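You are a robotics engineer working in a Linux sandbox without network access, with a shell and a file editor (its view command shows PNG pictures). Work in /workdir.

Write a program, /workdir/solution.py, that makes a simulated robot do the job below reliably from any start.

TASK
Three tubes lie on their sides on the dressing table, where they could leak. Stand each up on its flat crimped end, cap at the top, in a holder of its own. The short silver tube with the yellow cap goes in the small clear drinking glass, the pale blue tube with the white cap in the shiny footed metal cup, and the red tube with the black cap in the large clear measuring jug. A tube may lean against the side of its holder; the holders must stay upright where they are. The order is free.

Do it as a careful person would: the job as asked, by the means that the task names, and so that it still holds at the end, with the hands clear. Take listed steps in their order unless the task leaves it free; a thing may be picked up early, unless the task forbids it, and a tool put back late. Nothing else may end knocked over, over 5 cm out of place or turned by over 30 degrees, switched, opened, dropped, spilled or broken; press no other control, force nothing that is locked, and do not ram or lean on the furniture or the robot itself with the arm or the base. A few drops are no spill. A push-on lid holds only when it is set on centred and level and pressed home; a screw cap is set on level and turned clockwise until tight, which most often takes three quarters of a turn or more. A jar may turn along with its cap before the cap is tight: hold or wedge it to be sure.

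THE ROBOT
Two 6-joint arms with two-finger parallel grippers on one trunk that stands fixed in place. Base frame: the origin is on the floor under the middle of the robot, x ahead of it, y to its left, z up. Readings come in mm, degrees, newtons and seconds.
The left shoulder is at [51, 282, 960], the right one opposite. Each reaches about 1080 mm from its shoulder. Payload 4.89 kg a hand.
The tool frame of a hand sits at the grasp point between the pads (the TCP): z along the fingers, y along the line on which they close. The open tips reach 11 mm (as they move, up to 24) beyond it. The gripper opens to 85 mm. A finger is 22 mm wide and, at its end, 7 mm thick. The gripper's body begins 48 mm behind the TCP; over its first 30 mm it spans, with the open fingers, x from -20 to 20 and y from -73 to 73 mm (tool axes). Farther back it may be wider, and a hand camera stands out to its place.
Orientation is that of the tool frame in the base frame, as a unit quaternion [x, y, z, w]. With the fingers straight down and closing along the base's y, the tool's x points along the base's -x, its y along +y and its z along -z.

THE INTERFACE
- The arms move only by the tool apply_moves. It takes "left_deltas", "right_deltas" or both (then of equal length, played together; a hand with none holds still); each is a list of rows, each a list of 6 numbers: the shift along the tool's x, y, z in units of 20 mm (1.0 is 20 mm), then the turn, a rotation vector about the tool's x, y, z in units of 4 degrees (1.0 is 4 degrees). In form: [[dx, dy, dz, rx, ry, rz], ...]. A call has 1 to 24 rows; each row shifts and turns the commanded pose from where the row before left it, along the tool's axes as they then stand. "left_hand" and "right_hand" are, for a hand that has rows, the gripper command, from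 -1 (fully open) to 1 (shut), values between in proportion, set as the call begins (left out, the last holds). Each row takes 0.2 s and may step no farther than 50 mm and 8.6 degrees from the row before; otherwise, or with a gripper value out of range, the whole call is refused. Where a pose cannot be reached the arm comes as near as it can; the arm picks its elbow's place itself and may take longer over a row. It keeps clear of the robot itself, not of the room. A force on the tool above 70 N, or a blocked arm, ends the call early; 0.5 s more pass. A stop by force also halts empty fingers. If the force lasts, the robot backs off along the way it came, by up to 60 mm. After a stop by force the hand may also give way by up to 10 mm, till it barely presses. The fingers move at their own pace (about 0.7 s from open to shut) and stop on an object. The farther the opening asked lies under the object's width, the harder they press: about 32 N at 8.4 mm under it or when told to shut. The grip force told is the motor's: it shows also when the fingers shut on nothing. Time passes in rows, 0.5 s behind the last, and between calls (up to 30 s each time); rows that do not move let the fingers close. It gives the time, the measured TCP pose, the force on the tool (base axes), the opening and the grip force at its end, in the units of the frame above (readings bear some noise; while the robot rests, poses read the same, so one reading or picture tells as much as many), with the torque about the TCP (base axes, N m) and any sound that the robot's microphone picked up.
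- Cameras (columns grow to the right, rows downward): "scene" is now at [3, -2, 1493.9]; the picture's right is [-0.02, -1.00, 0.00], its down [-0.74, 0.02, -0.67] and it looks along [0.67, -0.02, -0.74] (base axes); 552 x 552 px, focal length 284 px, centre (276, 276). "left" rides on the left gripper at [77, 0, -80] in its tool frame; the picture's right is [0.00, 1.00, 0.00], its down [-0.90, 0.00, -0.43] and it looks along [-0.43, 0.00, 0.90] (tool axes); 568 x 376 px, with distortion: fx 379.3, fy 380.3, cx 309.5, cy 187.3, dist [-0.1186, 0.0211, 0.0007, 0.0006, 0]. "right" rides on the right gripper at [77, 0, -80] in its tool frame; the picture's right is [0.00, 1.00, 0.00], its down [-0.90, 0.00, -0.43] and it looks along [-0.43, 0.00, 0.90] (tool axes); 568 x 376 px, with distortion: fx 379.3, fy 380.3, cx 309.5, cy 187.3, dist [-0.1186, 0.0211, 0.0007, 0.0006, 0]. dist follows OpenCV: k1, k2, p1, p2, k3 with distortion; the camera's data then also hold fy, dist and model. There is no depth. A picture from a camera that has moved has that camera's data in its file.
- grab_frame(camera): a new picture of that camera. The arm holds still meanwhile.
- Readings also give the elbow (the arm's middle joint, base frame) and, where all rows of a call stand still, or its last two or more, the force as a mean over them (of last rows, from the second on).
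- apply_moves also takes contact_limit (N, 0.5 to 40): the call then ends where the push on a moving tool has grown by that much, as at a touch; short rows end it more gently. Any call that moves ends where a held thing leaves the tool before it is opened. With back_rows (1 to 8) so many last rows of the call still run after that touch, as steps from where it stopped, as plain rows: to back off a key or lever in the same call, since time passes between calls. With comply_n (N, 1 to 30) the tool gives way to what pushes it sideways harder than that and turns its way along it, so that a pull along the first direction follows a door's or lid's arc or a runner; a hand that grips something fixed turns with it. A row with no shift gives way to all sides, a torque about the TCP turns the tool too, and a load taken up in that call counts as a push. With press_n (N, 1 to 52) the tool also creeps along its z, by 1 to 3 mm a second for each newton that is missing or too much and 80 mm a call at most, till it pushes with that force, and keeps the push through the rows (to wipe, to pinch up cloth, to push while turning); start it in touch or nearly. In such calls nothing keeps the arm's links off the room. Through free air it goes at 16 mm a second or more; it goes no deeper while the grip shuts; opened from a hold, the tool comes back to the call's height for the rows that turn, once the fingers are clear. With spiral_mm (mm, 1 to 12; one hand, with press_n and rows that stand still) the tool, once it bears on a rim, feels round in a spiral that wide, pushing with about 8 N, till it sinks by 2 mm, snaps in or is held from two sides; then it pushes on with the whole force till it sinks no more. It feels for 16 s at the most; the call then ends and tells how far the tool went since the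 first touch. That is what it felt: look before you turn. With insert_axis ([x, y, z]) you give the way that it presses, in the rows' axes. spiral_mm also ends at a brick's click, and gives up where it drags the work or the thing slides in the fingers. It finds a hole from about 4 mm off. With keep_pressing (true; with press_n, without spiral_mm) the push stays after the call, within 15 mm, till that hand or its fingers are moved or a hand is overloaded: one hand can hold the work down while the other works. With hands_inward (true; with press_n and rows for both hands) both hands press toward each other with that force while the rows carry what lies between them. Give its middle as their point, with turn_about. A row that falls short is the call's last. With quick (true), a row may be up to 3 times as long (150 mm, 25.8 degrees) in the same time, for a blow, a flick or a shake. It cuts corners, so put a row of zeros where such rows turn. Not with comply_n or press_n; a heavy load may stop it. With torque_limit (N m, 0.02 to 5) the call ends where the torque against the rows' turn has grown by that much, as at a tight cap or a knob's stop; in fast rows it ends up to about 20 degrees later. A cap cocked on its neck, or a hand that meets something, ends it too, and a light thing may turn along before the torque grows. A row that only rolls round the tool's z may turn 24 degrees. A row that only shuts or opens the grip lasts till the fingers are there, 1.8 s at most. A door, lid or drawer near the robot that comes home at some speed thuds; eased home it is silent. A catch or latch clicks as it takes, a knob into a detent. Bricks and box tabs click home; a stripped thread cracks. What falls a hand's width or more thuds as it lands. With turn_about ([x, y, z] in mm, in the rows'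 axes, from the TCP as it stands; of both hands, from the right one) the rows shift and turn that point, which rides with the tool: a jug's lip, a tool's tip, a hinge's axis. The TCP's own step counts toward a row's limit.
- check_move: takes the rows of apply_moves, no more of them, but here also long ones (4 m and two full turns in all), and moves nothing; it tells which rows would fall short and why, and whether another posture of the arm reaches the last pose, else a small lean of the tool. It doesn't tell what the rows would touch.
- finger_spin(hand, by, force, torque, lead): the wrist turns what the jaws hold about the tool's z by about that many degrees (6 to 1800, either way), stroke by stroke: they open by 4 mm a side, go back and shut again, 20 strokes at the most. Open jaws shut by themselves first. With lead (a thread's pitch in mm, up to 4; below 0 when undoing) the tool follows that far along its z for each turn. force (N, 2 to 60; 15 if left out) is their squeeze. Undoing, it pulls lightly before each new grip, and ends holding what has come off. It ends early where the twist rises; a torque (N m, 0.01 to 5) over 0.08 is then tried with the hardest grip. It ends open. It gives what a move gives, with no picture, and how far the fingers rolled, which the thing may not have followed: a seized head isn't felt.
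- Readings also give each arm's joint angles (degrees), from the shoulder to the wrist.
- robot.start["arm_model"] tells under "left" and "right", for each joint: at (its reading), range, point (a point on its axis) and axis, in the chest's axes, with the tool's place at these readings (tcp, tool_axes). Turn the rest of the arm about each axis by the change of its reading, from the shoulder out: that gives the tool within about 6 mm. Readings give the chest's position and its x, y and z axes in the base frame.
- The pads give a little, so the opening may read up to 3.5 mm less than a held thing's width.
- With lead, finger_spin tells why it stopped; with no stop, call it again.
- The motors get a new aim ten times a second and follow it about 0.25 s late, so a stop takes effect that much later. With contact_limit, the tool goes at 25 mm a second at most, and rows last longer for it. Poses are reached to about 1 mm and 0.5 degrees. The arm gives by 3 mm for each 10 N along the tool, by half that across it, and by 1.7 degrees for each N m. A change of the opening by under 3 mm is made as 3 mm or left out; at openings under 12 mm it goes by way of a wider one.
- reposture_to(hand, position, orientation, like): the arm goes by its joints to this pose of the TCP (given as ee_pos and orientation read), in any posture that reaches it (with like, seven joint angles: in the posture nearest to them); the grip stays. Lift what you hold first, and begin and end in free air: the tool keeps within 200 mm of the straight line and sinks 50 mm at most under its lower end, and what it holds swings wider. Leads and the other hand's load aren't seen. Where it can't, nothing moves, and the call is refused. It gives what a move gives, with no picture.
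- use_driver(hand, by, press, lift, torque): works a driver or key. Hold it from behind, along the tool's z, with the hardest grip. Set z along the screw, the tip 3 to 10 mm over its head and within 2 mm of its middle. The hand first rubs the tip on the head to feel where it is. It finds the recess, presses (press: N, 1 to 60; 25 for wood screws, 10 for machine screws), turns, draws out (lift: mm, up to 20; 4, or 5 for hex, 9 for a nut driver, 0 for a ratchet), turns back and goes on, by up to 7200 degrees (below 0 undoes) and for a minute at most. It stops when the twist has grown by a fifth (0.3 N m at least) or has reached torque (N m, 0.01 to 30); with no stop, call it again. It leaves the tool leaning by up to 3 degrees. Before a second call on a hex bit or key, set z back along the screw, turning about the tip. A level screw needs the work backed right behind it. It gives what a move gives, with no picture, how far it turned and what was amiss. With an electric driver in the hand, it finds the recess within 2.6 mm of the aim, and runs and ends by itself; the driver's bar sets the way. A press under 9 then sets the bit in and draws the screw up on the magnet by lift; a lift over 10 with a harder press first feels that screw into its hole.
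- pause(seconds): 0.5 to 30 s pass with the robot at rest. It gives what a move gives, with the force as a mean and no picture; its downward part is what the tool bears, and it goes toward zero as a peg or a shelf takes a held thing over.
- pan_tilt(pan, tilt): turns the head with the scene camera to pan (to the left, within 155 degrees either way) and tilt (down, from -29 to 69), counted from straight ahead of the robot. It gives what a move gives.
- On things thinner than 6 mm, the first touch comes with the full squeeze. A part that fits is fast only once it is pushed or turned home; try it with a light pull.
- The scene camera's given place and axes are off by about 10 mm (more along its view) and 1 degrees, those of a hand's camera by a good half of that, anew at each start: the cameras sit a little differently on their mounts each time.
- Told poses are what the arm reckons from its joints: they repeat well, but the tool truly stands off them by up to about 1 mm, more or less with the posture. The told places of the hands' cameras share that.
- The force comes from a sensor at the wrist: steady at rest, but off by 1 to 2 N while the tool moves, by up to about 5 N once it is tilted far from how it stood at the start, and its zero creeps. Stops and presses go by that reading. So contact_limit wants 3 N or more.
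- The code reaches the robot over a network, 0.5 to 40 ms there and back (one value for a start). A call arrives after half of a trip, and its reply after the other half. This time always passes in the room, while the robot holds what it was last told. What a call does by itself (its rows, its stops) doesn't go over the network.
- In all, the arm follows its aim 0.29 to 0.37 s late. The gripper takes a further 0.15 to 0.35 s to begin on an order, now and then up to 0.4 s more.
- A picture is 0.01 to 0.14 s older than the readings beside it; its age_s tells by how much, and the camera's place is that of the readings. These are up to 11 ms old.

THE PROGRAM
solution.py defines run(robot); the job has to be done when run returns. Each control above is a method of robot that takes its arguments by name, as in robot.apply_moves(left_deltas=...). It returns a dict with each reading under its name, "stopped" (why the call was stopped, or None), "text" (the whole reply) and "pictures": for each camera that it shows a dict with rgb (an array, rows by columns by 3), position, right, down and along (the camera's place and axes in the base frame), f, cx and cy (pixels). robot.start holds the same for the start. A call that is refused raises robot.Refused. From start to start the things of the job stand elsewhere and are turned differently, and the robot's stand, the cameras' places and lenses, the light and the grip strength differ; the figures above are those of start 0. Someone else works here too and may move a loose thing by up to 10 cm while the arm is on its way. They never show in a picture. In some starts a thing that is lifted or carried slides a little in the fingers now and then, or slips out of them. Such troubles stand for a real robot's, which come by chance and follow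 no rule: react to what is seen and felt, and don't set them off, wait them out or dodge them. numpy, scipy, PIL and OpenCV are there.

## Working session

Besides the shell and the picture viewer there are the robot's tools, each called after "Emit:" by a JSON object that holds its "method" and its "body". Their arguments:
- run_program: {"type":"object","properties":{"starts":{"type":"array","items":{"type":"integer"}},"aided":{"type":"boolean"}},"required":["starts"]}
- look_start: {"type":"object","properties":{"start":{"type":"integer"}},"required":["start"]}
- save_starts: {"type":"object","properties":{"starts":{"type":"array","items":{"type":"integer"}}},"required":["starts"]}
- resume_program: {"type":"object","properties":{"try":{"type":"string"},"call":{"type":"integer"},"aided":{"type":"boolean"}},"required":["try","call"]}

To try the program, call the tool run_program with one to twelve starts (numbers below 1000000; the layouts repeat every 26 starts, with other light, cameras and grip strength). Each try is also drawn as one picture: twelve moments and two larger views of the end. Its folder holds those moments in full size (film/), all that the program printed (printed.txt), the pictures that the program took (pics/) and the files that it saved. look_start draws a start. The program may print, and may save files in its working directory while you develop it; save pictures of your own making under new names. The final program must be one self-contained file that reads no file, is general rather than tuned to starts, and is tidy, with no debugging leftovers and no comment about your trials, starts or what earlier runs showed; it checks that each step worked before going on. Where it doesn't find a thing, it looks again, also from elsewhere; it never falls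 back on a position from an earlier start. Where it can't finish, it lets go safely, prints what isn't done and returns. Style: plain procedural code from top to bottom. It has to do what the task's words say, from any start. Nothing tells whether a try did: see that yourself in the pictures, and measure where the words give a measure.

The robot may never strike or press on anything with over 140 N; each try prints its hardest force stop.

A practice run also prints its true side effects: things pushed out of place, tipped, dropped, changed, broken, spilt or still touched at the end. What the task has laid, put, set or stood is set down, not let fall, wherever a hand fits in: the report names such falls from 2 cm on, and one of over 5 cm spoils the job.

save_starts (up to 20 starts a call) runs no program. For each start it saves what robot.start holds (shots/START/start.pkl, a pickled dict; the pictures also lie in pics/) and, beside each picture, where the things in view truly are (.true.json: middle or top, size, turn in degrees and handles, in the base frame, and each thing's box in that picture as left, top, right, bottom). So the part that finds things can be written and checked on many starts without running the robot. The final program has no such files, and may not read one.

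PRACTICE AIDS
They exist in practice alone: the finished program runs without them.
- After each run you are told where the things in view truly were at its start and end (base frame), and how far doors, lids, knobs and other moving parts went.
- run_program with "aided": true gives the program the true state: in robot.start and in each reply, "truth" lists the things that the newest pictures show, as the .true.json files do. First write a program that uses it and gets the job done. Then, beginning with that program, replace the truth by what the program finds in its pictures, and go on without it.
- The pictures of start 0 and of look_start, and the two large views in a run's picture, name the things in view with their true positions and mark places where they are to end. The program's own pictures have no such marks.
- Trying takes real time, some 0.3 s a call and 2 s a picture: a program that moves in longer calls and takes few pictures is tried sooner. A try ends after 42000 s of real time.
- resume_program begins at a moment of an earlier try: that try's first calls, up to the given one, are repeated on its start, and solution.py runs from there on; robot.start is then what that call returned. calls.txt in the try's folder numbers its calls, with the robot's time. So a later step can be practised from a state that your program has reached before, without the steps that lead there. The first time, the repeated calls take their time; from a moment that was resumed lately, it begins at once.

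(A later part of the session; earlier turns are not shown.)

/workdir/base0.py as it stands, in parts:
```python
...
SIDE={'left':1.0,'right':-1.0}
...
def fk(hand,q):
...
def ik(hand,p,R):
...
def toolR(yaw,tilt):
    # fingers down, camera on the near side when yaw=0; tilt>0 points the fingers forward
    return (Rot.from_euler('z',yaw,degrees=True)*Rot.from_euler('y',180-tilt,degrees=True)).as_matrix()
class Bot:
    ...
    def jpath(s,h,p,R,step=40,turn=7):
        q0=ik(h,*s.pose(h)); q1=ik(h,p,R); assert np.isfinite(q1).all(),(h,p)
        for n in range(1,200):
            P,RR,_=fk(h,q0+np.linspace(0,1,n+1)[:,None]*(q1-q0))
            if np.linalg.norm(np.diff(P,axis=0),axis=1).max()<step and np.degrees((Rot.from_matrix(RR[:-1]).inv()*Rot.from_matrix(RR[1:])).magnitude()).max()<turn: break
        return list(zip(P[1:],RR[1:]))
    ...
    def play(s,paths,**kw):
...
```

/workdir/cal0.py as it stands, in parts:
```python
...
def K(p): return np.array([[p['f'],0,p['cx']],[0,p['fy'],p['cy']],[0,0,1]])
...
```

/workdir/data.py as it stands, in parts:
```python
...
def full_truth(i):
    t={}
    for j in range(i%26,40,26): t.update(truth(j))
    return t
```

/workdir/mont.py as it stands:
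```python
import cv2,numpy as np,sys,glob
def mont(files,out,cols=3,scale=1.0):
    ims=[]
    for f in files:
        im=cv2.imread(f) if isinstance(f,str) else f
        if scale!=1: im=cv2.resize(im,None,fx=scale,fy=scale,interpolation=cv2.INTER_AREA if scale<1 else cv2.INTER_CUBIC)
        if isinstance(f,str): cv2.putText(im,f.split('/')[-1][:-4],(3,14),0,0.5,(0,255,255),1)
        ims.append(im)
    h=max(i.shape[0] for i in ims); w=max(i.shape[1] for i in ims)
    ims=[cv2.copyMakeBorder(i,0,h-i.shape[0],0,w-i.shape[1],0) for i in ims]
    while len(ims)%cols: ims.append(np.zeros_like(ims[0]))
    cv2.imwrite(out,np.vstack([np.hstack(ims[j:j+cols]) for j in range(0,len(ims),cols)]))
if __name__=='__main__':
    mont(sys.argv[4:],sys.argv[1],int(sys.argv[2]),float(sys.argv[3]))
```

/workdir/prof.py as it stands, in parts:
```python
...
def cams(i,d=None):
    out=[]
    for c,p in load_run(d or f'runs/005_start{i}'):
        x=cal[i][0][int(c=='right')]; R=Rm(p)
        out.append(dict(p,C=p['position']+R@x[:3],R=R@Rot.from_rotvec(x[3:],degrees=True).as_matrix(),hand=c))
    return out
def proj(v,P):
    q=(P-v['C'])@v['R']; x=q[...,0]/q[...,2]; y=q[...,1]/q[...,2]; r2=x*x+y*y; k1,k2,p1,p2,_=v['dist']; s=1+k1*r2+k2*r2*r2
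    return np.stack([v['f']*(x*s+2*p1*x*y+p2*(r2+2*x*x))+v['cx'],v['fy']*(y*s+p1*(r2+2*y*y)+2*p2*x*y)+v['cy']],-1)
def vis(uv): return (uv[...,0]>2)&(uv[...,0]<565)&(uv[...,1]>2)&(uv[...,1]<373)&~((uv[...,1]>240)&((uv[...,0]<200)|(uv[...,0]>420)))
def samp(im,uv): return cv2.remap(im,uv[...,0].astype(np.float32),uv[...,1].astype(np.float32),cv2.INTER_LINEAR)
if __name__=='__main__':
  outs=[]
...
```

Emit:
{"method": "run_program", "body": {"starts": [3], "aided": true}}

```text
start 3: the program ran to its end; ended at 110 s after 81 calls; force stops 1, the hardest at 70 N; side effects: none; picture: runs/006_start3/film.png
truly, at the start (base frame, mm): foot cream tube middle [816.0, 289.0, 830.0], turned -98.0 degrees; rinse cup top [855.0, -35.0, 826.0], turned -35.0 degrees; hand cream tube middle [784.0, 464.0, 829.0], turned -7.0 degrees; tumbler top [907.0, 532.0, 834.0], turned 35.0 degrees; hair gloss tube middle [720.0, -35.0, 829.0], turned 3.0 degrees; jug top [777.0, -295.0, 824.0], turned -31.0 degrees; hand cream cap middle [792.0, 526.0, 836.0], turned -7.0 degrees; foot cream cap middle [762.0, 295.0, 837.0], turned -98.0 degrees; toothbrush tumbler middle [907.0, 532.0, 871.0], turned 35.0 degrees; hair gloss cap middle [723.0, -108.0, 835.0], turned 3.0 degrees
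truly, at the end (base frame, mm): foot cream tube middle [864.0, -41.0, 882.0], turned 51.0 degrees; rinse cup top [855.0, -35.0, 826.0], turned -35.0 degrees; hand cream tube middle [784.0, 464.0, 829.0], turned -7.0 degrees; tumbler top [907.0, 532.0, 834.0], turned 35.0 degrees; hair gloss tube middle [720.0, -35.0, 829.0], turned 3.0 degrees; jug top [776.0, -295.0, 824.0], turned -31.0 degrees; measuring jug middle [789.0, -303.0, 892.0], turned -31.0 degrees; hair gloss cap middle [723.0, -108.0, 835.0], turned 3.0 degrees
truly, parts that move: top left table drawer slides from 0 (shut) to 380 (open) mm: 0 at the start, 0 to 0 on the way, 0 at the end; towel warmer switch turns from -10 (shut) to 10 (open) degrees: -10 at the start, -10 to -10 on the way, -10 at the end; towel warmer door turns from 0 (shut) to 80 (open) degrees: -0 at the start, -0 to -0 on the way, -0 at the end; ultrasonic cleaner lid turns from 0 (shut) to 100 (open) degrees: -0 at the start, -0 to -0 on the way, -0 at the end; cleaner start button slides from 0 (shut) to 3 (open) mm: -0 at the start, -0 to -0 on the way, -0 at the end; top right table drawer slides from 0 (shut) to 380 (open) mm: 0 at the start, 0 to 0 on the way, 0 at the end
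stopped stopped in row 20 (left hand): the force on the tool changed by as much as was asked; the commanded pose now lies on the row's line, as far along as the tool got
stopped stopped in row 13 (left hand): the arm was blocked (forearm on something outside); the commanded pose is now the measured one
stopped stopped in row 3 (left hand): the arm was blocked (forearm on something outside); the commanded pose is now the measured one
stopped stopped in row 7 (left hand): the arm was blocked; the commanded pose is now the measured one
stopped stopped in row 3 (left hand): the arm was blocked; the commanded pose is now the measured one
stopped stopped in row 5 (right hand): the force on the tool passed its limit at 70 N (the readings are from after the stop); the commanded pose is now the measured one
stopped stopped in row 2 (right hand): the force on the tool changed by as much as was asked; the commanded pose now lies on the row's line, as far along as the tool got
```

```bash
cd /workdir; ls runs/006_start3 .; cut -c1-170 runs/006_start3/log.txt
```

```text
.:
base0.py
cal0.pkl
cal0.py
data.py
exp1.py
exp2.py
mont.py
pics
prof.py
runs
shots
solution.py
start0
tab.py
v

runs/006_start3:
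calls.txt
film
film.png
log.txt
pics
printed.txt
solution.py
left [ -3.  37. 113. 191.  84. 173.]
pre 8.5 [695.2, 302.0, 914.4] F [-1.6, -0.5, 1.5] M [0.07, -0.06, 0.05] w 55.2 0.2 None
at 13.0 [754.5, 296.1, 848.9] F [-1.7, -0.2, 1.4] M [0.02, -0.09, 0.02] w 55.2 0.0 None
shut 14.6 [754.5, 296.1, 848.9] F [-1.8, 0.0, 1.5] M [0.03, -0.09, 0.01] w 31.6 38.1 None
lift 16.9 [754.8, 296.8, 1118.6] F [-1.4, 0.2, 0.4] M [0.01, -0.03, 0.0] w 31.6 37.4 None
40.53127373454337 [ 20.  46.  49. 128.  85.  -8.]
back 24.3 [773.3, 10.9, 1068.2] F [-1.1, -0.1, -0.4] M [0.03, -0.14, 0.03] w 31.6 37.5 None
top 25.8 [859.3, -39.2, 1066.9] F [-0.9, -0.2, -0.1] M [0.06, -0.09, 0.03] w 31.6 38.1 None
mid 29.5 [859.8, -38.7, 998.2] F [-0.9, 0.0, 0.0] M [0.02, -0.09, 0.03] w 31.6 37.3 None
down 34.1 [860.2, -38.5, 947.6] F [-0.8, -0.2, 2.1] M [0.06, -0.06, 0.03] w 31.6 38.0 stopped in row 20 (left hand): the force on the tool changed by as much as was asked
open 35.6 [860.2, -38.5, 947.5] F [-0.7, -0.3, 0.7] M [0.07, -0.07, 0.03] w 45.0 0.1 None
out 37.7 [831.8, -22.0, 997.5] F [-0.3, -0.4, 0.4] M [0.07, -0.06, 0.01] w 45.0 0.0 None
left [-30.  53.  59.  83.  58.  45.]
pre 47.7 [754.5, 481.4, 1100.6] F [0.6, -0.4, -1.2] M [-0.01, 0.06, -0.04] w 55.5 0.0 stopped in row 3 (left hand): the arm was blocked (forearm on something outside); th
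at 51.6 [762.7, 472.7, 1056.7] F [-0.1, 0.0, -1.3] M [-0.07, -0.02, 0.01] w 55.5 0.1 stopped in row 7 (left hand): the arm was blocked; the commanded pose is now the meas
shut 53.3 [762.5, 472.7, 1057.0] F [0.0, -0.1, -1.2] M [-0.05, -0.02, -0.01] w 0.0 31.0 None
lift 54.3 [765.9, 476.8, 1064.1] F [0.0, -0.4, -1.9] M [-0.07, -0.01, -0.02] w 0.0 31.2 stopped in row 3 (left hand): the arm was blocked; the commanded pose is now the m
51.31443153819505 [-23.   6. 117. 169.  80.  -9.]
back 58.0 [593.0, 486.9, 1071.0] F [-1.6, 0.4, 1.8] M [-0.04, 0.01, -0.08] w 0.0 30.2 None
top 59.5 [692.6, 503.1, 1071.9] F [-2.2, 0.3, 1.3] M [-0.06, -0.11, -0.09] w 0.0 30.2 None
mid 63.2 [691.9, 503.8, 1001.0] F [-1.9, 0.3, 1.8] M [-0.05, -0.01, -0.08] w 0.0 30.8 None
down 68.2 [692.0, 503.9, 943.2] F [-1.8, -0.3, 1.8] M [0.01, -0.02, -0.02] w 0.0 30.4 None
open 69.9 [692.0, 503.9, 943.2] F [-2.1, -0.3, 1.9] M [0.02, -0.05, -0.01] w 44.3 0.1 None
out 72.2 [649.0, 496.2, 984.2] F [-2.1, -0.1, 1.4] M [-0.01, -0.06, -0.08] w 44.3 0.1 None
right [  1.  40.  90. 129.  48.  88.]
pre 81.2 [725.9, -175.9, 938.1] F [1.1, -0.4, 3.0] M [-0.23, 0.1, 0.12] w 55.2 0.0 stopped in row 5 (right hand): the force on the tool passed its limit at 70 N (the read
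at 82.4 [725.9, -174.7, 937.3] F [0.2, -0.8, 2.3] M [-0.15, 0.06, 0.02] w 55.2 0.0 stopped in row 2 (right hand): the force on the tool changed by as much as was asked; t
shut 84.1 [725.7, -174.8, 937.4] F [1.0, 0.6, 3.5] M [-0.29, 0.11, 0.07] w 0.0 28.5 None
lift 86.0 [723.5, -118.0, 1116.9] F [1.1, -0.5, 0.0] M [0.09, 0.08, 0.08] w 0.0 28.8 None
43.87357658505021 [ -5.   6.  85. 124.  82. -12.]
back 90.8 [623.3, -321.6, 1226.9] F [0.0, 0.8, -1.6] M [-0.06, -0.1, -0.08] w 0.0 28.2 None
top 92.3 [722.3, -303.2, 1227.4] F [-0.3, 0.4, -2.0] M [-0.03, -0.19, -0.05] w 0.0 28.0 None
mid 97.8 [721.9, -304.0, 1113.0] F [-0.3, 0.4, -1.1] M [-0.03, -0.12, -0.05] w 0.0 28.6 None
down 102.7 [721.4, -304.2, 1054.5] F [0.1, 0.6, -1.0] M [-0.04, -0.07, -0.05] w 0.0 28.6 None
open 104.5 [721.4, -304.2, 1054.6] F [0.0, 0.6, -1.0] M [-0.04, -0.07, -0.06] w 44.3 0.0 None
out 106.8 [688.7, -309.9, 1104.3] F [0.1, 0.8, -1.9] M [-0.05, -0.13, -0.09] w 44.3 0.0 None
```

View /workdir/runs/006_start3/film.png

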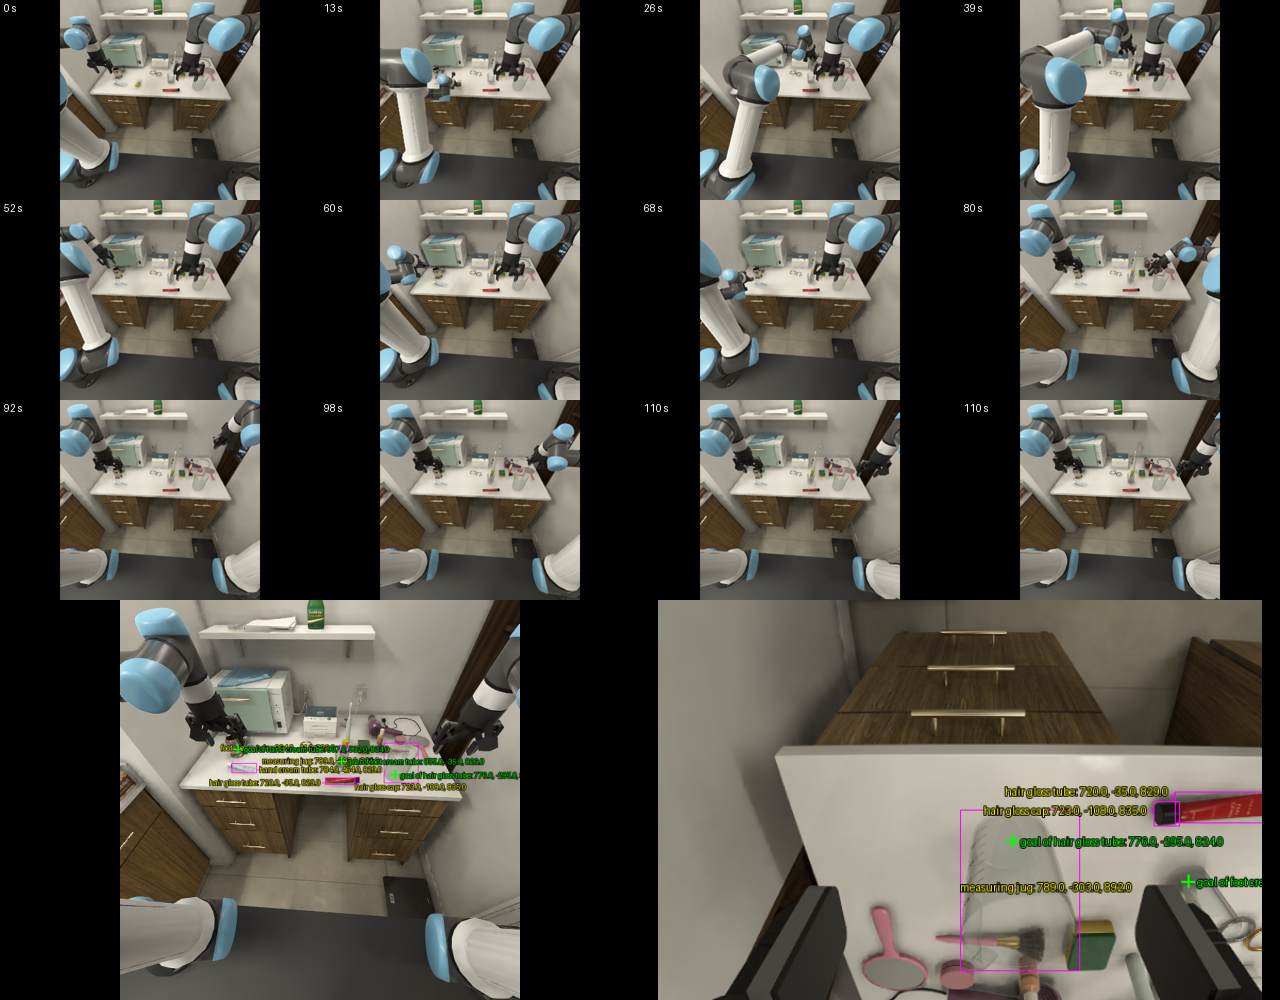

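```bash
cd /workdir; python3 mont.py v/a.png 3 1 $(ls runs/006_start3/pics/*left.png | sed -n 2,13p)
```

```text
(no output)
```

View /workdir/v/a.png

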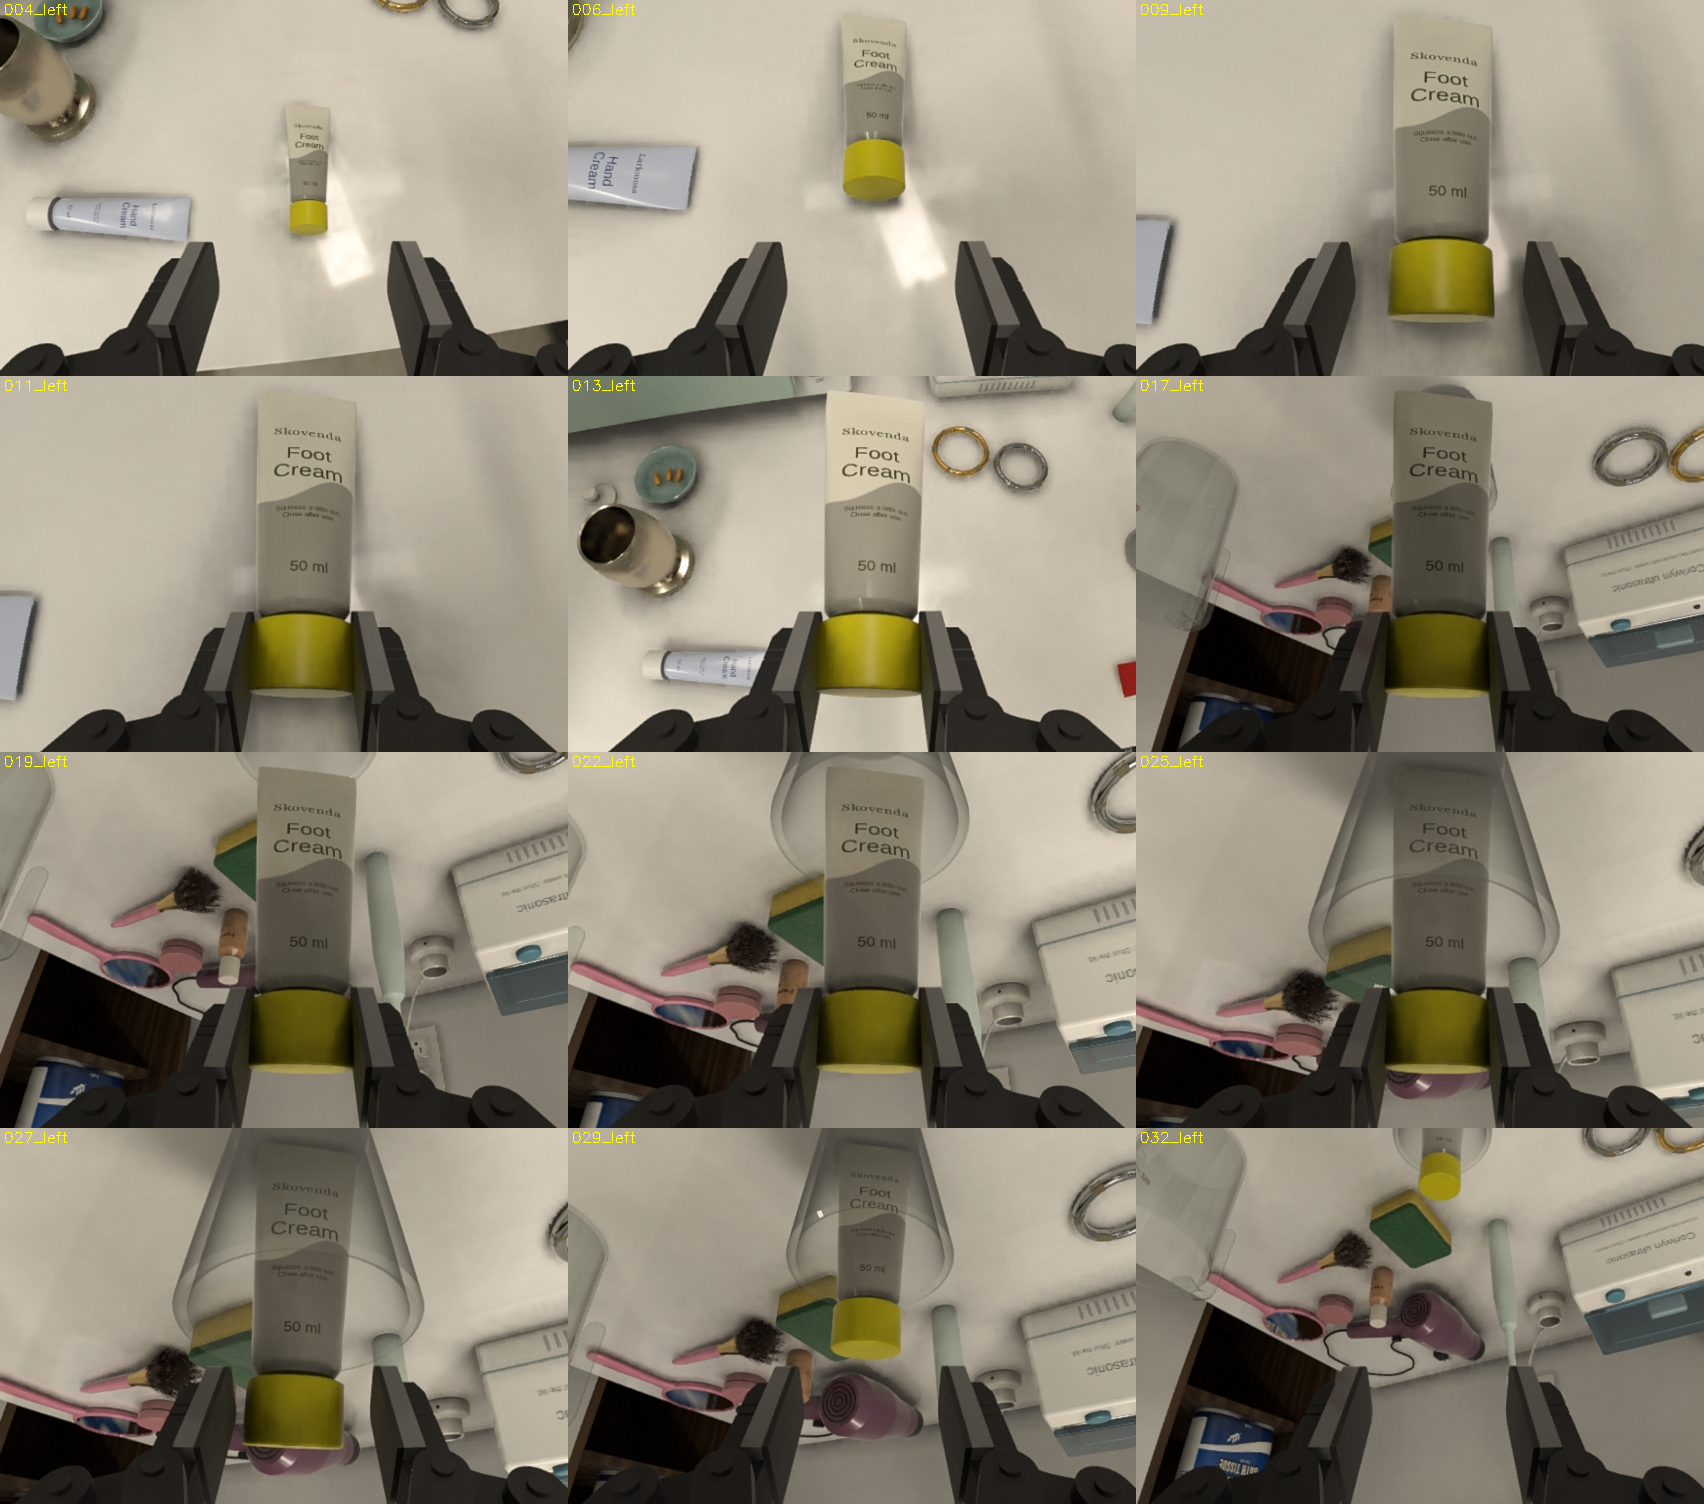

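```bash
cd /workdir; cat > ortho.py <<'E'
from prof import *
from mont import mont
def ortho(i,res=2.0,z=820):
    x,y=np.meshgrid(np.arange(1350,500,-res),np.arange(900,-900,-res),indexing='ij'); P=np.stack([x,y,0*x+z],-1)
    best=np.full(x.shape,-1.0); out=np.zeros(x.shape+(3,),np.uint8)
    for v in cams(i):
        uv=proj(v,P); d=P-v['C']; w=vis(uv)*(d@v['R'][:,2]>0)*(-d[...,2]/np.linalg.norm(d,axis=-1)); m=(w>best)&(w>0)
        out[m]=samp(v['rgb'],uv)[m]; best[m]=w[m]
    out=out[:,:,::-1].copy()
    for k in range(500,1350,100): r=int((1350-k)/res)-1; out[r,::4]=(0,160,255); cv2.putText(out,str(k),(2,r-2),0,0.4,(0,255,255))
    for k in range(-800,900,100): c=int((900-k)/res); out[::4,c]=(0,160,255); cv2.putText(out,str(k),(c+2,12),0,0.4,(0,255,255))
    return out
if __name__=='__main__':
    mont([ortho(i) for i in (3,6,7,11)],'v/a.png',2)
E
python3 ortho.py; python3 - <<'E'
import sys; sys.path.insert(0,'/workdir')
from base0 import *
R=toolR(np.degrees(np.arctan2(62,8)),-42)
for p in ([754.5,481.4,1100.6],[762.7, 472.7, 1056.7]):
    q=ik('left',np.array(p),R); print(q.round(), [x.round() for x in fk('left',q)[2][:4]])
E
grep -n "left_elbow\|left_joint" /workdir/runs/006_start3/printed.txt | head -3
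```

```text
[-28.  37.  49.  59.  57.  47.] [array([ 288.,  539., 1299.]), array([ 634.,  720., 1326.]), array([ 696.,  601., 1326.]), array([ 775.,  642., 1280.])]
[-27.  38.  54.  65.  56.  48.] [array([ 293.,  537., 1295.]), array([ 643.,  713., 1282.]), array([ 704.,  593., 1282.]), array([ 783.,  633., 1237.])]
```

View /workdir/v/a.png

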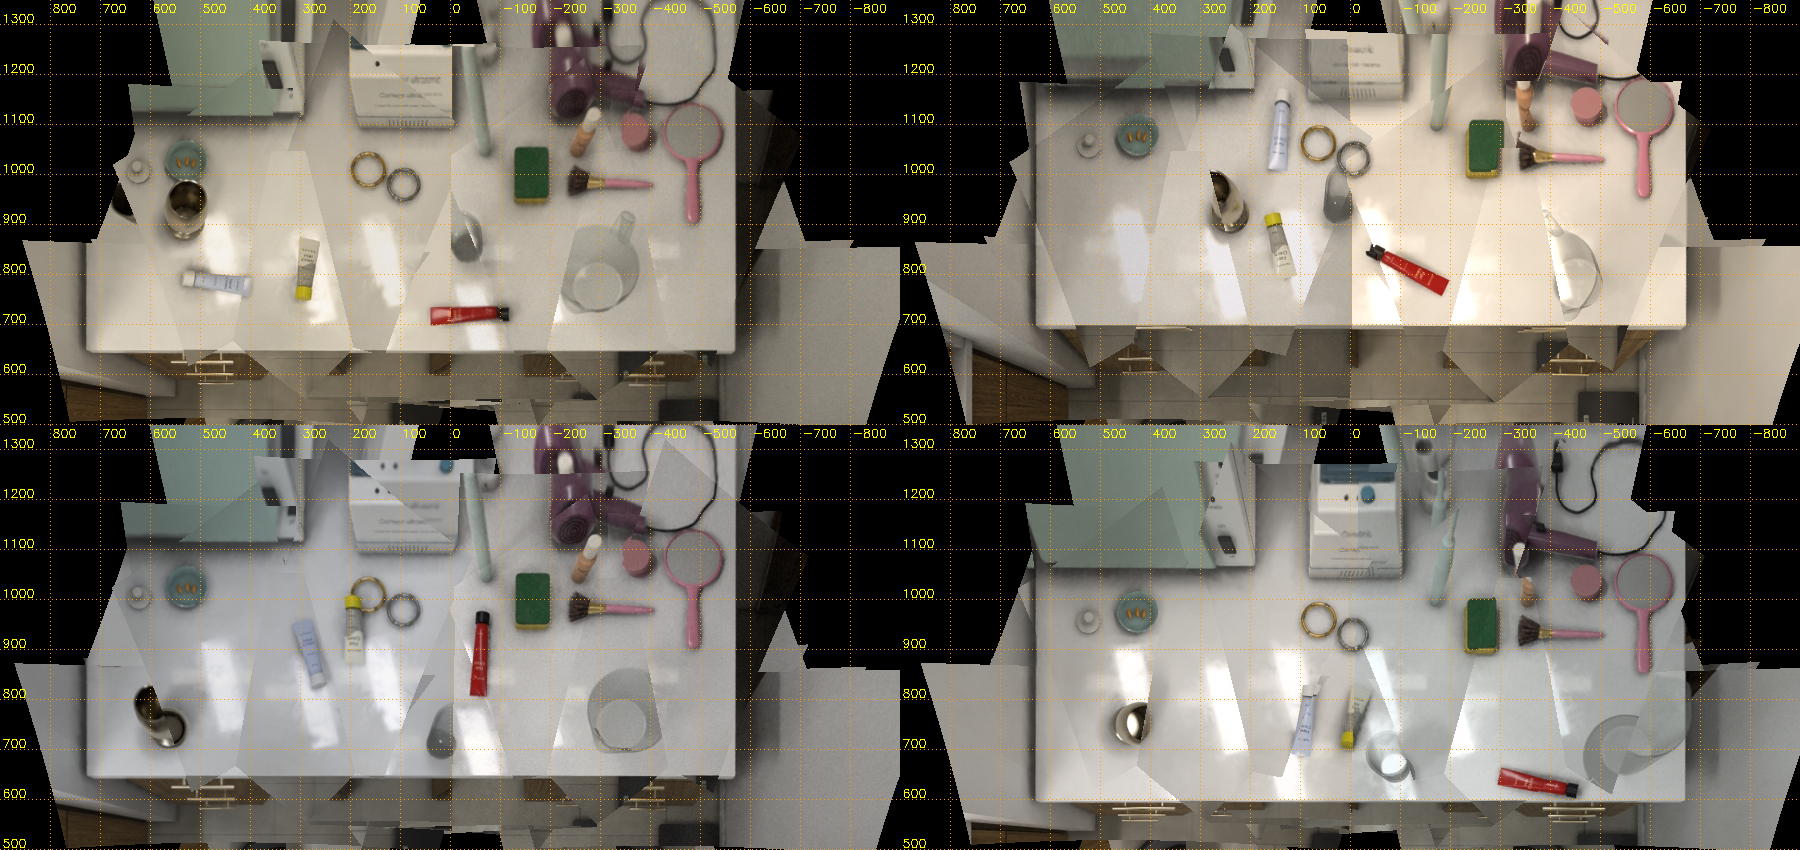

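```bash
cd /workdir; cat > exp3.py <<'E'
def run(robot):
    b=Bot(robot)
    def go(d,**kw):
        paths={h:b.jpath(h,np.array(p,float),R) for h,(p,R) in d.items()}
        return b.play({h:p+p[-1:] for h,p in paths.items()},**kw)
    views=[((520,330,1100),0,20),((600,430,1250),0,0),((760,480,1220),-70,0),((740,300,1200),0,-15),((760,180,1220),70,0),((620,150,1250),0,3),
       ((560,200,1250),0,45),((560,400,1150),0,50),((560,250,1200),45,40),((450,200,1350),50,30),((500,300,1250),100,10)]
    for p,yaw,tilt in views:
        go({h:(np.array(p,float)*[1,s,1],toolR(yaw*s,tilt)) for h,s in SIDE.items()})
        for h in SIDE: robot.grab_frame(camera=h)
    go({'left':((520,330,1100),toolR(0,0)),'right':((520,-330,1100),toolR(0,0))})
    go({'left':((560,180,1150),toolR(0,0)),'right':((560,-180,1200),toolR(90,60))}); robot.grab_frame(camera='right')
    go({'left':((560,180,1150),toolR(90,0))},left_hand=0.25); robot.grab_frame(camera='right')
    go({'left':((560,180,1150),toolR(-90,0))},left_hand=-0.3); robot.grab_frame(camera='right')
    go({'left':((560,260,1000),toolR(0,0))}); robot.grab_frame(camera='right')
    go({'left':((460,260,1000),toolR(0,0)),'right':((560,-180,1280),toolR(100,60))}); robot.grab_frame(camera='right');robot.grab_frame(camera='scene')
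E
cat base0.py exp3.py > solution.py
```

```text
(no output)
```

Emit:
{"method": "run_program", "body": {"starts": [0], "aided": true}}

```text
start 0: the program ran to its end; ended at 53 s after 46 calls; force stops 0; side effects: none; picture: runs/007_start0/film.png
truly, at the start (base frame, mm): foot cream tube middle [793.0, 73.0, 830.0], turned 81.0 degrees; rinse cup top [895.0, -73.0, 826.0], turned -108.0 degrees; hand cream tube middle [905.0, 268.0, 829.0], turned -99.0 degrees; tumbler top [759.0, 362.0, 834.0], turned -9.0 degrees; hair gloss tube middle [744.0, -195.0, 829.0], turned 88.0 degrees; jug top [709.0, -395.0, 824.0], turned 6.0 degrees; measuring jug middle [724.0, -394.0, 892.0], turned 6.0 degrees; toothbrush tumbler middle [759.0, 362.0, 871.0], turned -9.0 degrees; hair gloss cap middle [817.0, -198.0, 834.0], turned 88.0 degrees
truly, at the end (base frame, mm): foot cream tube middle [793.0, 73.0, 830.0], turned 81.0 degrees; rinse cup top [895.0, -73.0, 826.0], turned -108.0 degrees; hand cream tube middle [905.0, 268.0, 829.0], turned -99.0 degrees; tumbler top [759.0, 362.0, 834.0], turned -9.0 degrees; hair gloss tube middle [744.0, -195.0, 829.0], turned 88.0 degrees; jug top [709.0, -395.0, 824.0], turned 6.0 degrees; toothbrush tumbler middle [759.0, 362.0, 871.0], turned -9.0 degrees
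truly, parts that move: towel warmer door turns from 0 (shut) to 80 (open) degrees: -0 at the start, -0 to -0 on the way, -0 at the end; top left table drawer slides from 0 (shut) to 380 (open) mm: 0 at the start, 0 to 0 on the way, 0 at the end
```

```bash
cd /workdir; python3 mont.py v/a.png 3 1 $(ls runs/007_start0/pics/*.png | sed -n '16,21p;26,31p')
```

```text
(no output)
```

View /workdir/v/a.png

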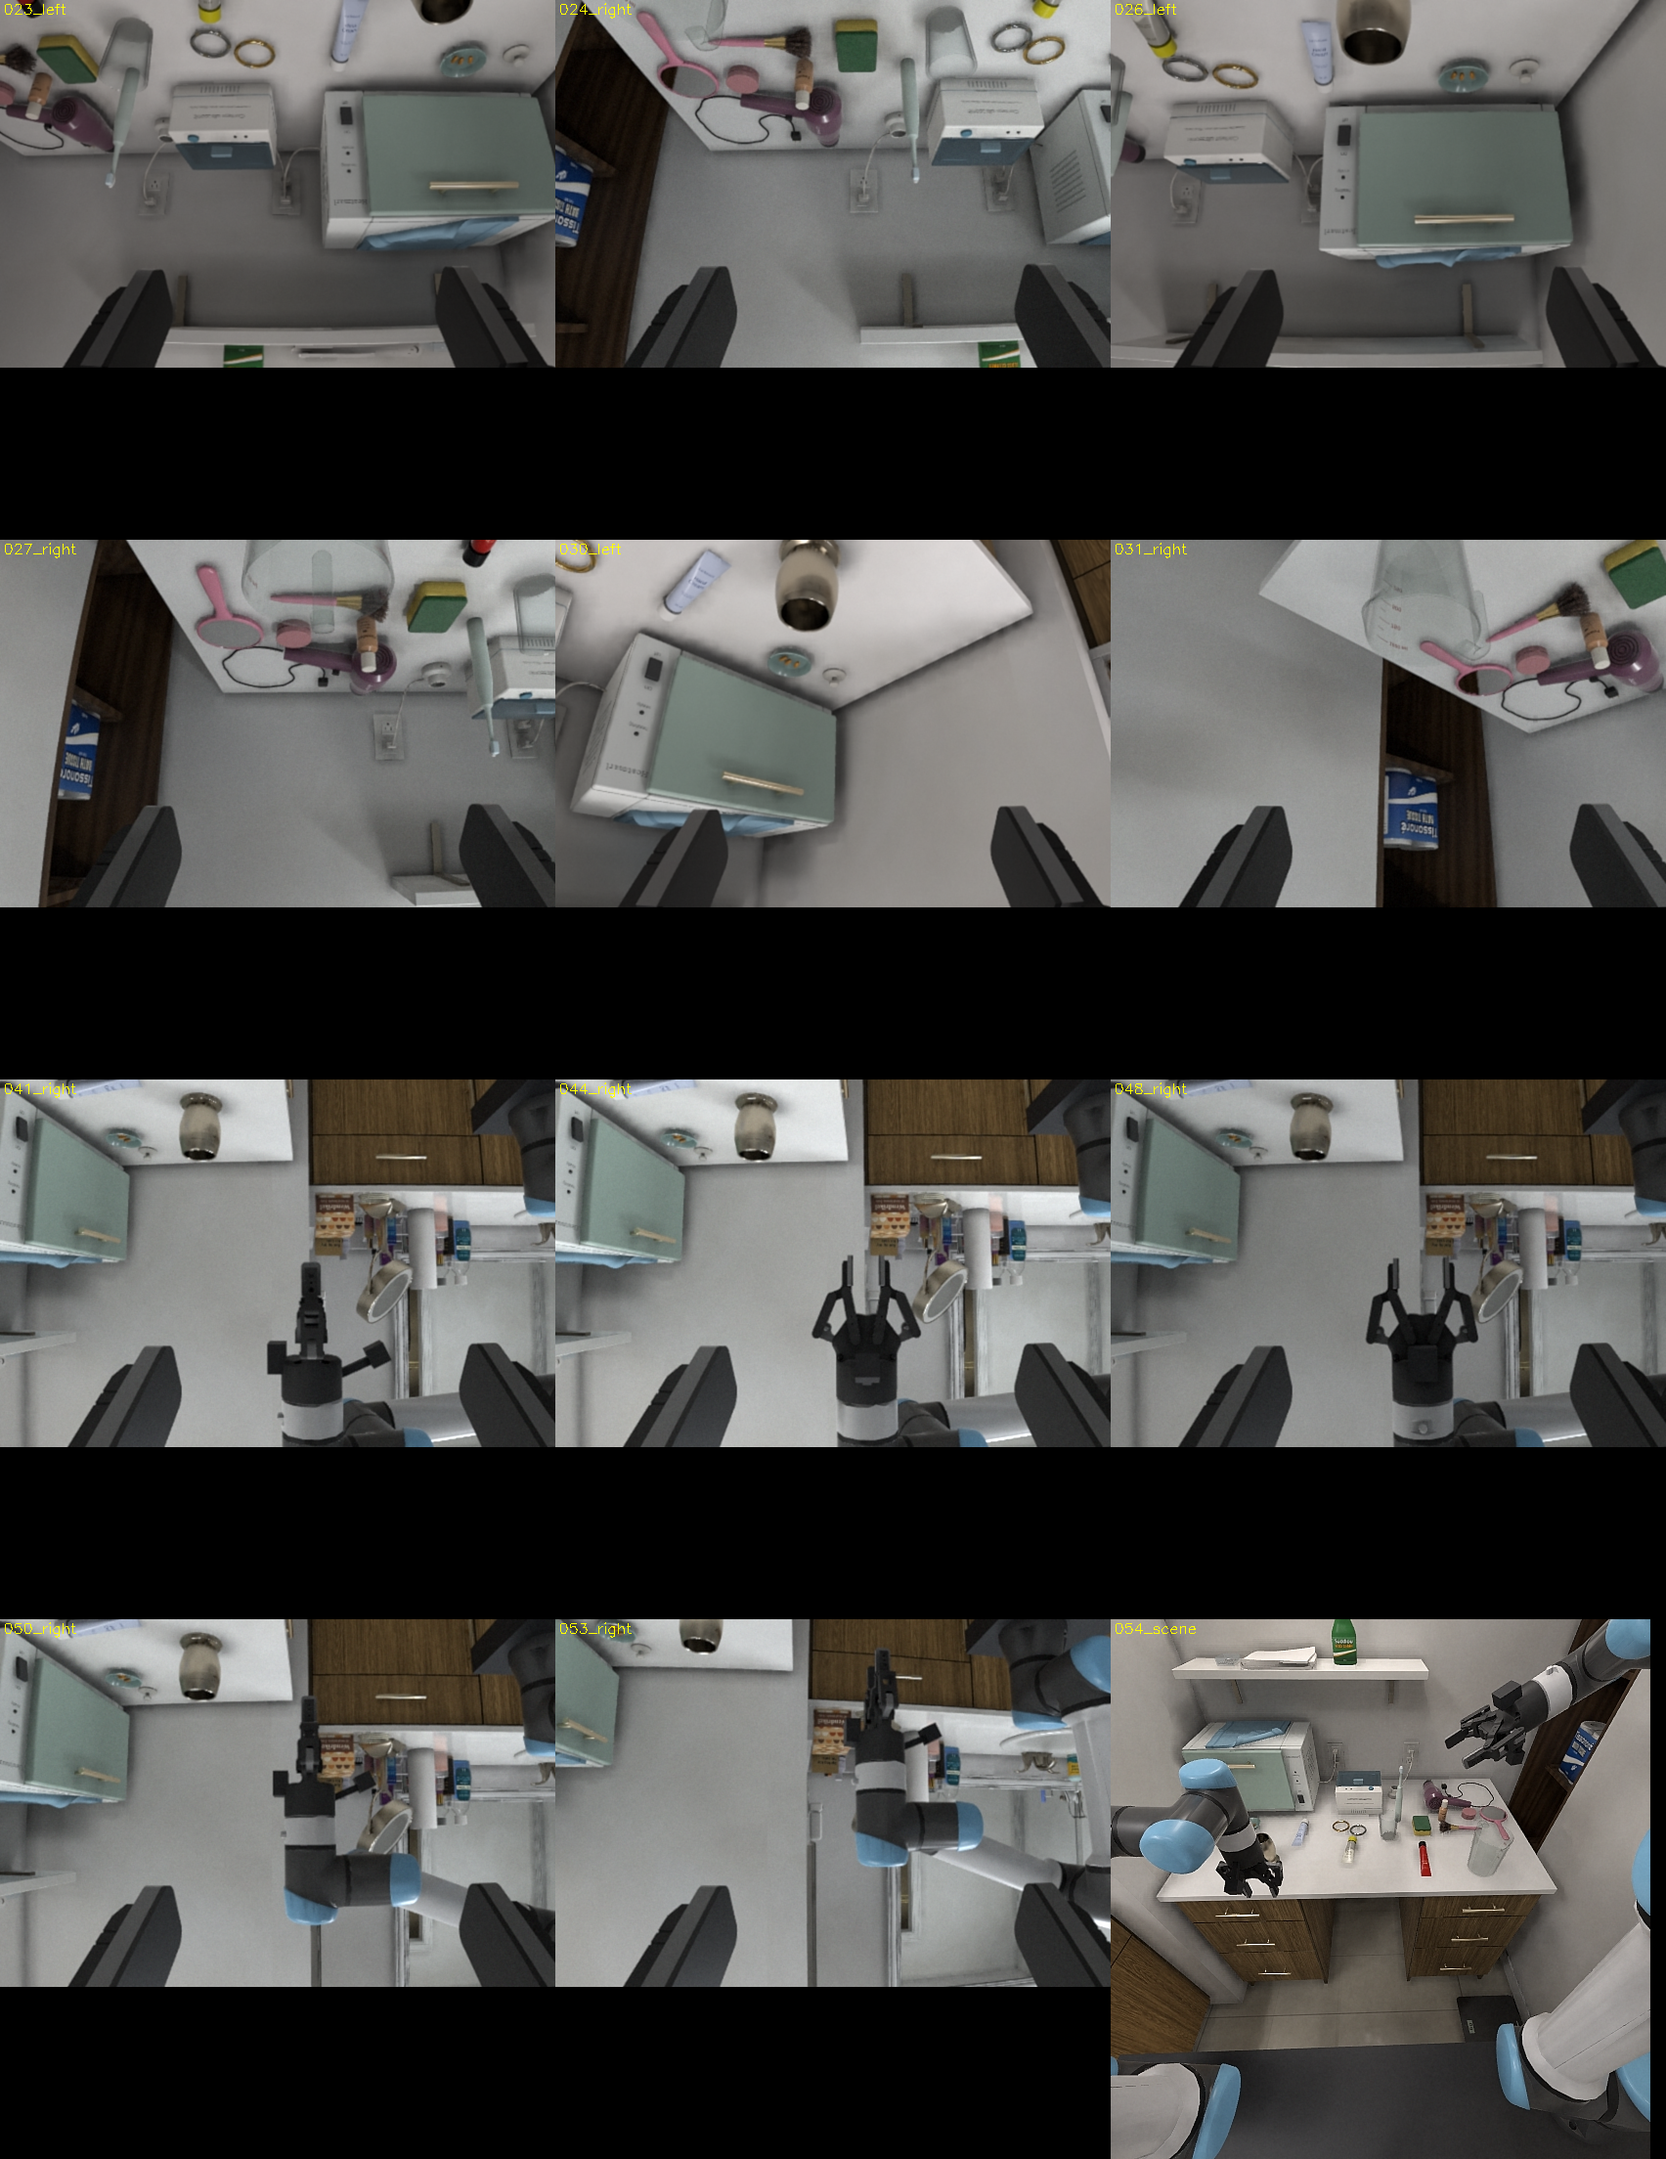

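```bash
cd /workdir; cat > meas.py <<'E'
from prof import *
from mont import mont
from base0 import toolR
V={os.path.basename(v['file'])[:3]:v for v in cams(0,'runs/007_start0')}
def plane(v,o,a,b,ra,rb,res,step):
    A,B=np.meshgrid(np.arange(*ra,res),np.arange(*rb,res)); P=np.array(o)+A[...,None]*a+B[...,None]*b
    im=samp(v['rgb'],proj(v,P))[:,:,::-1]; im=(255*(im/255.)**0.6).astype(np.uint8).copy()
    for k in range(int(np.ceil(ra[0]/step))*step,ra[1],step): c=int((k-ra[0])/res); im[::4,c]=(0,160,255); cv2.putText(im,str(k),(c+2,12),0,0.35,(0,0,255))
    for k in range(int(np.ceil(rb[0]/step))*step,rb[1],step): r=int((k-rb[0])/res); im[r,::4]=(0,160,255); cv2.putText(im,str(k),(2,r-2),0,0.35,(0,0,255))
    return im
R=toolR(0,0); R2=toolR(90,0); R3=toolR(-90,0)
ims=[plane(V['041'],(560,180,1150),R[:,0],R[:,2],(-80,120),(-180,40),0.4,20),plane(V['044'],(560,180,1150),R2[:,1],R2[:,2],(-100,100),(-180,40),0.4,20),plane(V['048'],(560,180,1150),R3[:,1],R3[:,2],(-100,100),(-180,40),0.4,20),
 plane(V['050'],(560,260,1000),R[:,0],R[:,2],(-80,200),(-330,40),0.68,20)]
cv2.imwrite('v/a.png',np.hstack([i[:540] for i in ims]))
def tri(*obs):
    A=0;b=0
    for k,u,v_ in obs:
        v=V[k]; n=cv2.undistortPoints(np.array([[[u,v_]]],float),K(v),v['dist'])[0,0]; d=v['R']@np.r_[n,1]; d/=np.linalg.norm(d); M=np.eye(3)-np.outer(d,d); A=A+M; b=b+M@v['C']
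    return np.linalg.solve(A,b).round()
def onz(k,u,v_,z):
    v=V[k]; n=cv2.undistortPoints(np.array([[[u,v_]]],float),K(v),v['dist'])[0,0]; d=v['R']@np.r_[n,1]; return (v['C']+d*(z-v['C'][2])/d[2]).round()
s=1704/1685
def px(k,x,y): return (k,x*s%568,y*s%552)
print('warmer top corner',tri(px('023',328,251),px('026',1335,254),px('030',578,820)))
print('handle end',tri(px('023',436,188),px('026',1431,222),px('030',731,785)))
print('shelf right front corner',tri(px('024',871,334),px('027',394,900)))
print('tissue pack',tri(px('027',92,808),px('031',1453,858),px('024',583,250)))
print('table back corner',onz(*px('027',226,700),820),'front left',onz(*px('030',1043,617),820),'front right',onz(*px('031',1273,598),820))
print('niche shelf',tri(px('027',124,727),px('031',1469,782),px('024',619,168)))
print(V.keys())
E
python3 meas.py
```

```text
warmer top corner [1146.  229. 1107.]
handle end [1003.  401. 1051.]
shelf right front corner [1329. -214. 1285.]
tissue pack [1277. -894. 1102.]
table back corner [1357. -617.  820.] front left [600. 670. 820.] front right [ 599. -614.  820.]
niche shelf [1266. -829.  906.]
dict_keys(['002', '003', '005', '006', '009', '010', '012', '013', '016', '017', '019', '020', '023', '024', '026', '027', '030', '031', '033', '034', '036', '037', '041', '044', '048', '050', '053'])
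```

View /workdir/v/a.png

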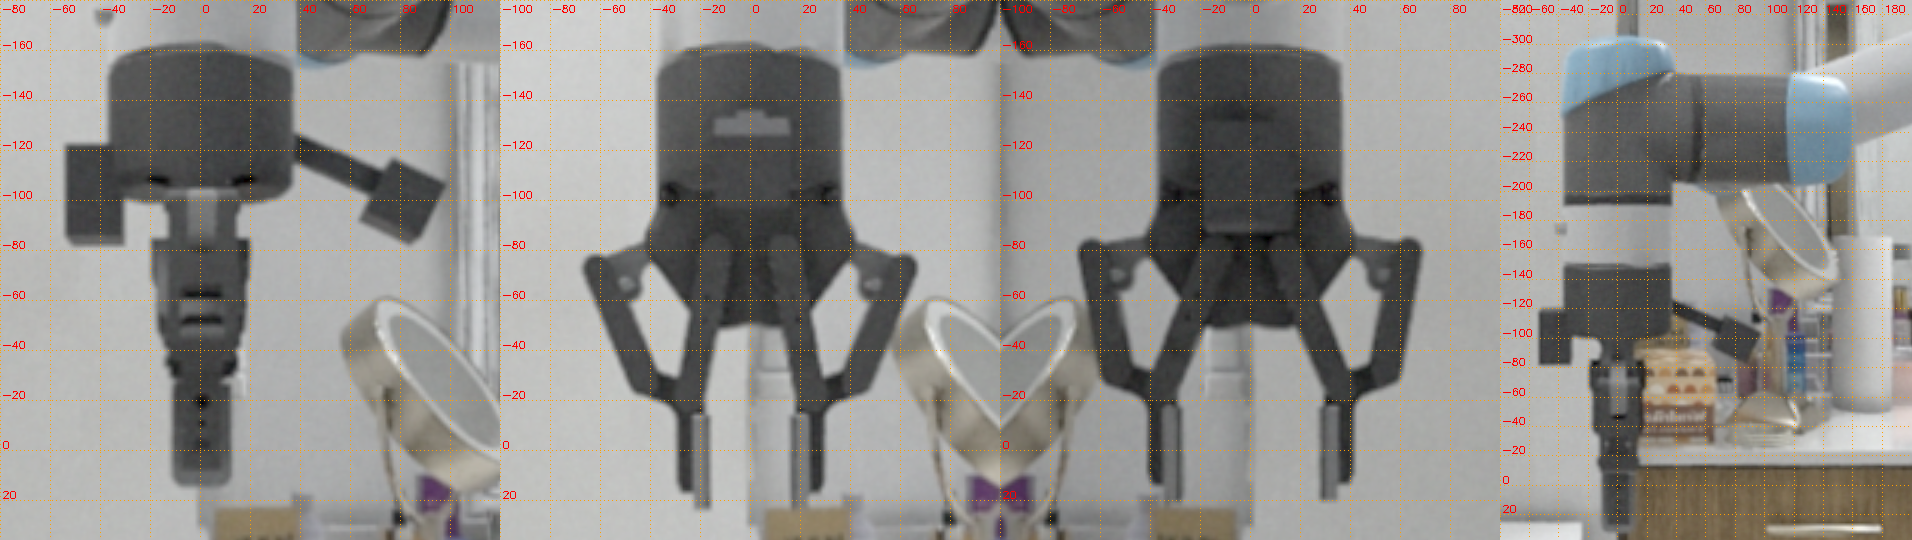

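```bash
cd /workdir; cat > z.py <<'E'
from prof import *
from mont import mont
# jug handle seen in its own plane, averaged; tubes seen from above, averaged
def avg(getP,sel):
    acc=0;cnt=0
    for i in range(12):
        t=full_truth(i)
        for v in cams(i):
            P=getP(t,v)
            if P is None: continue
            uv=proj(v,P); w=vis(uv)[...,None]
            g=v['rgb'].astype(np.float32); g/=np.percentile(g.reshape(-1,3),70,axis=0)
            acc=acc+samp(g,uv)*w; cnt=cnt+w
    return np.clip(acc/np.maximum(cnt,1)*220,0,255).astype(np.uint8)[:,:,::-1].copy()
def grid(im,a0,b0,res,step,sb=1):
    for k in range(-200,200,step):
        c=int((k-a0)/res); r=int((k-b0)/res*sb)
        if 0<=c<im.shape[1]: im[::4,c]=(0,160,255); cv2.putText(im,str(k),(c+2,12),0,0.35,(0,0,255))
        if 0<=r<im.shape[0]: im[r,::4]=(0,160,255); cv2.putText(im,str(k),(2,r-2),0,0.35,(0,0,255))
    return im
A,B=np.meshgrid(np.arange(-90,130,.4),np.arange(165,-10,-.4))
def jug(t,v):
    c=np.array(t['jug']['top']); c[2]=820; y=np.radians(t['jug']['yaw']); e=np.array([np.cos(y),np.sin(y),0]); d=c+[0,0,80]-v['C']; d/=np.linalg.norm(d)
    if abs(np.cross(e,[0,0,1])@d)<0.45: return None
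    return c+A[...,None]*e+B[...,None]*np.array([0,0,1])
j=avg(jug,0); j=cv2.normalize(j,None,-100,255,cv2.NORM_MINMAX)
ims=[grid(j,-90,165,.4,20,-1)]
A,B=np.meshgrid(np.arange(-35,35,.4),np.arange(-155,20,.4))
for n in ['foot cream','hand cream','hair gloss']:
    def tube(t,v):
        if n+' cap' not in t: return None
        c=np.array(t[n+' cap']['centre']); a=c-t[n+' tube']['centre']; a/=np.linalg.norm(a); y=np.cross([0,0,1],a); d=c-v['C']
        if -d[2]/np.linalg.norm(d)<0.9: return None
        return c+A[...,None]*y+B[...,None]*a
    ims.append(grid(avg(tube,0),-35,-155,.4,10))
cv2.imwrite('v/a.png',cv2.resize(np.hstack(ims),None,fx=1.5,fy=1.5))
E
python3 z.py
```

```text
(no output)
```

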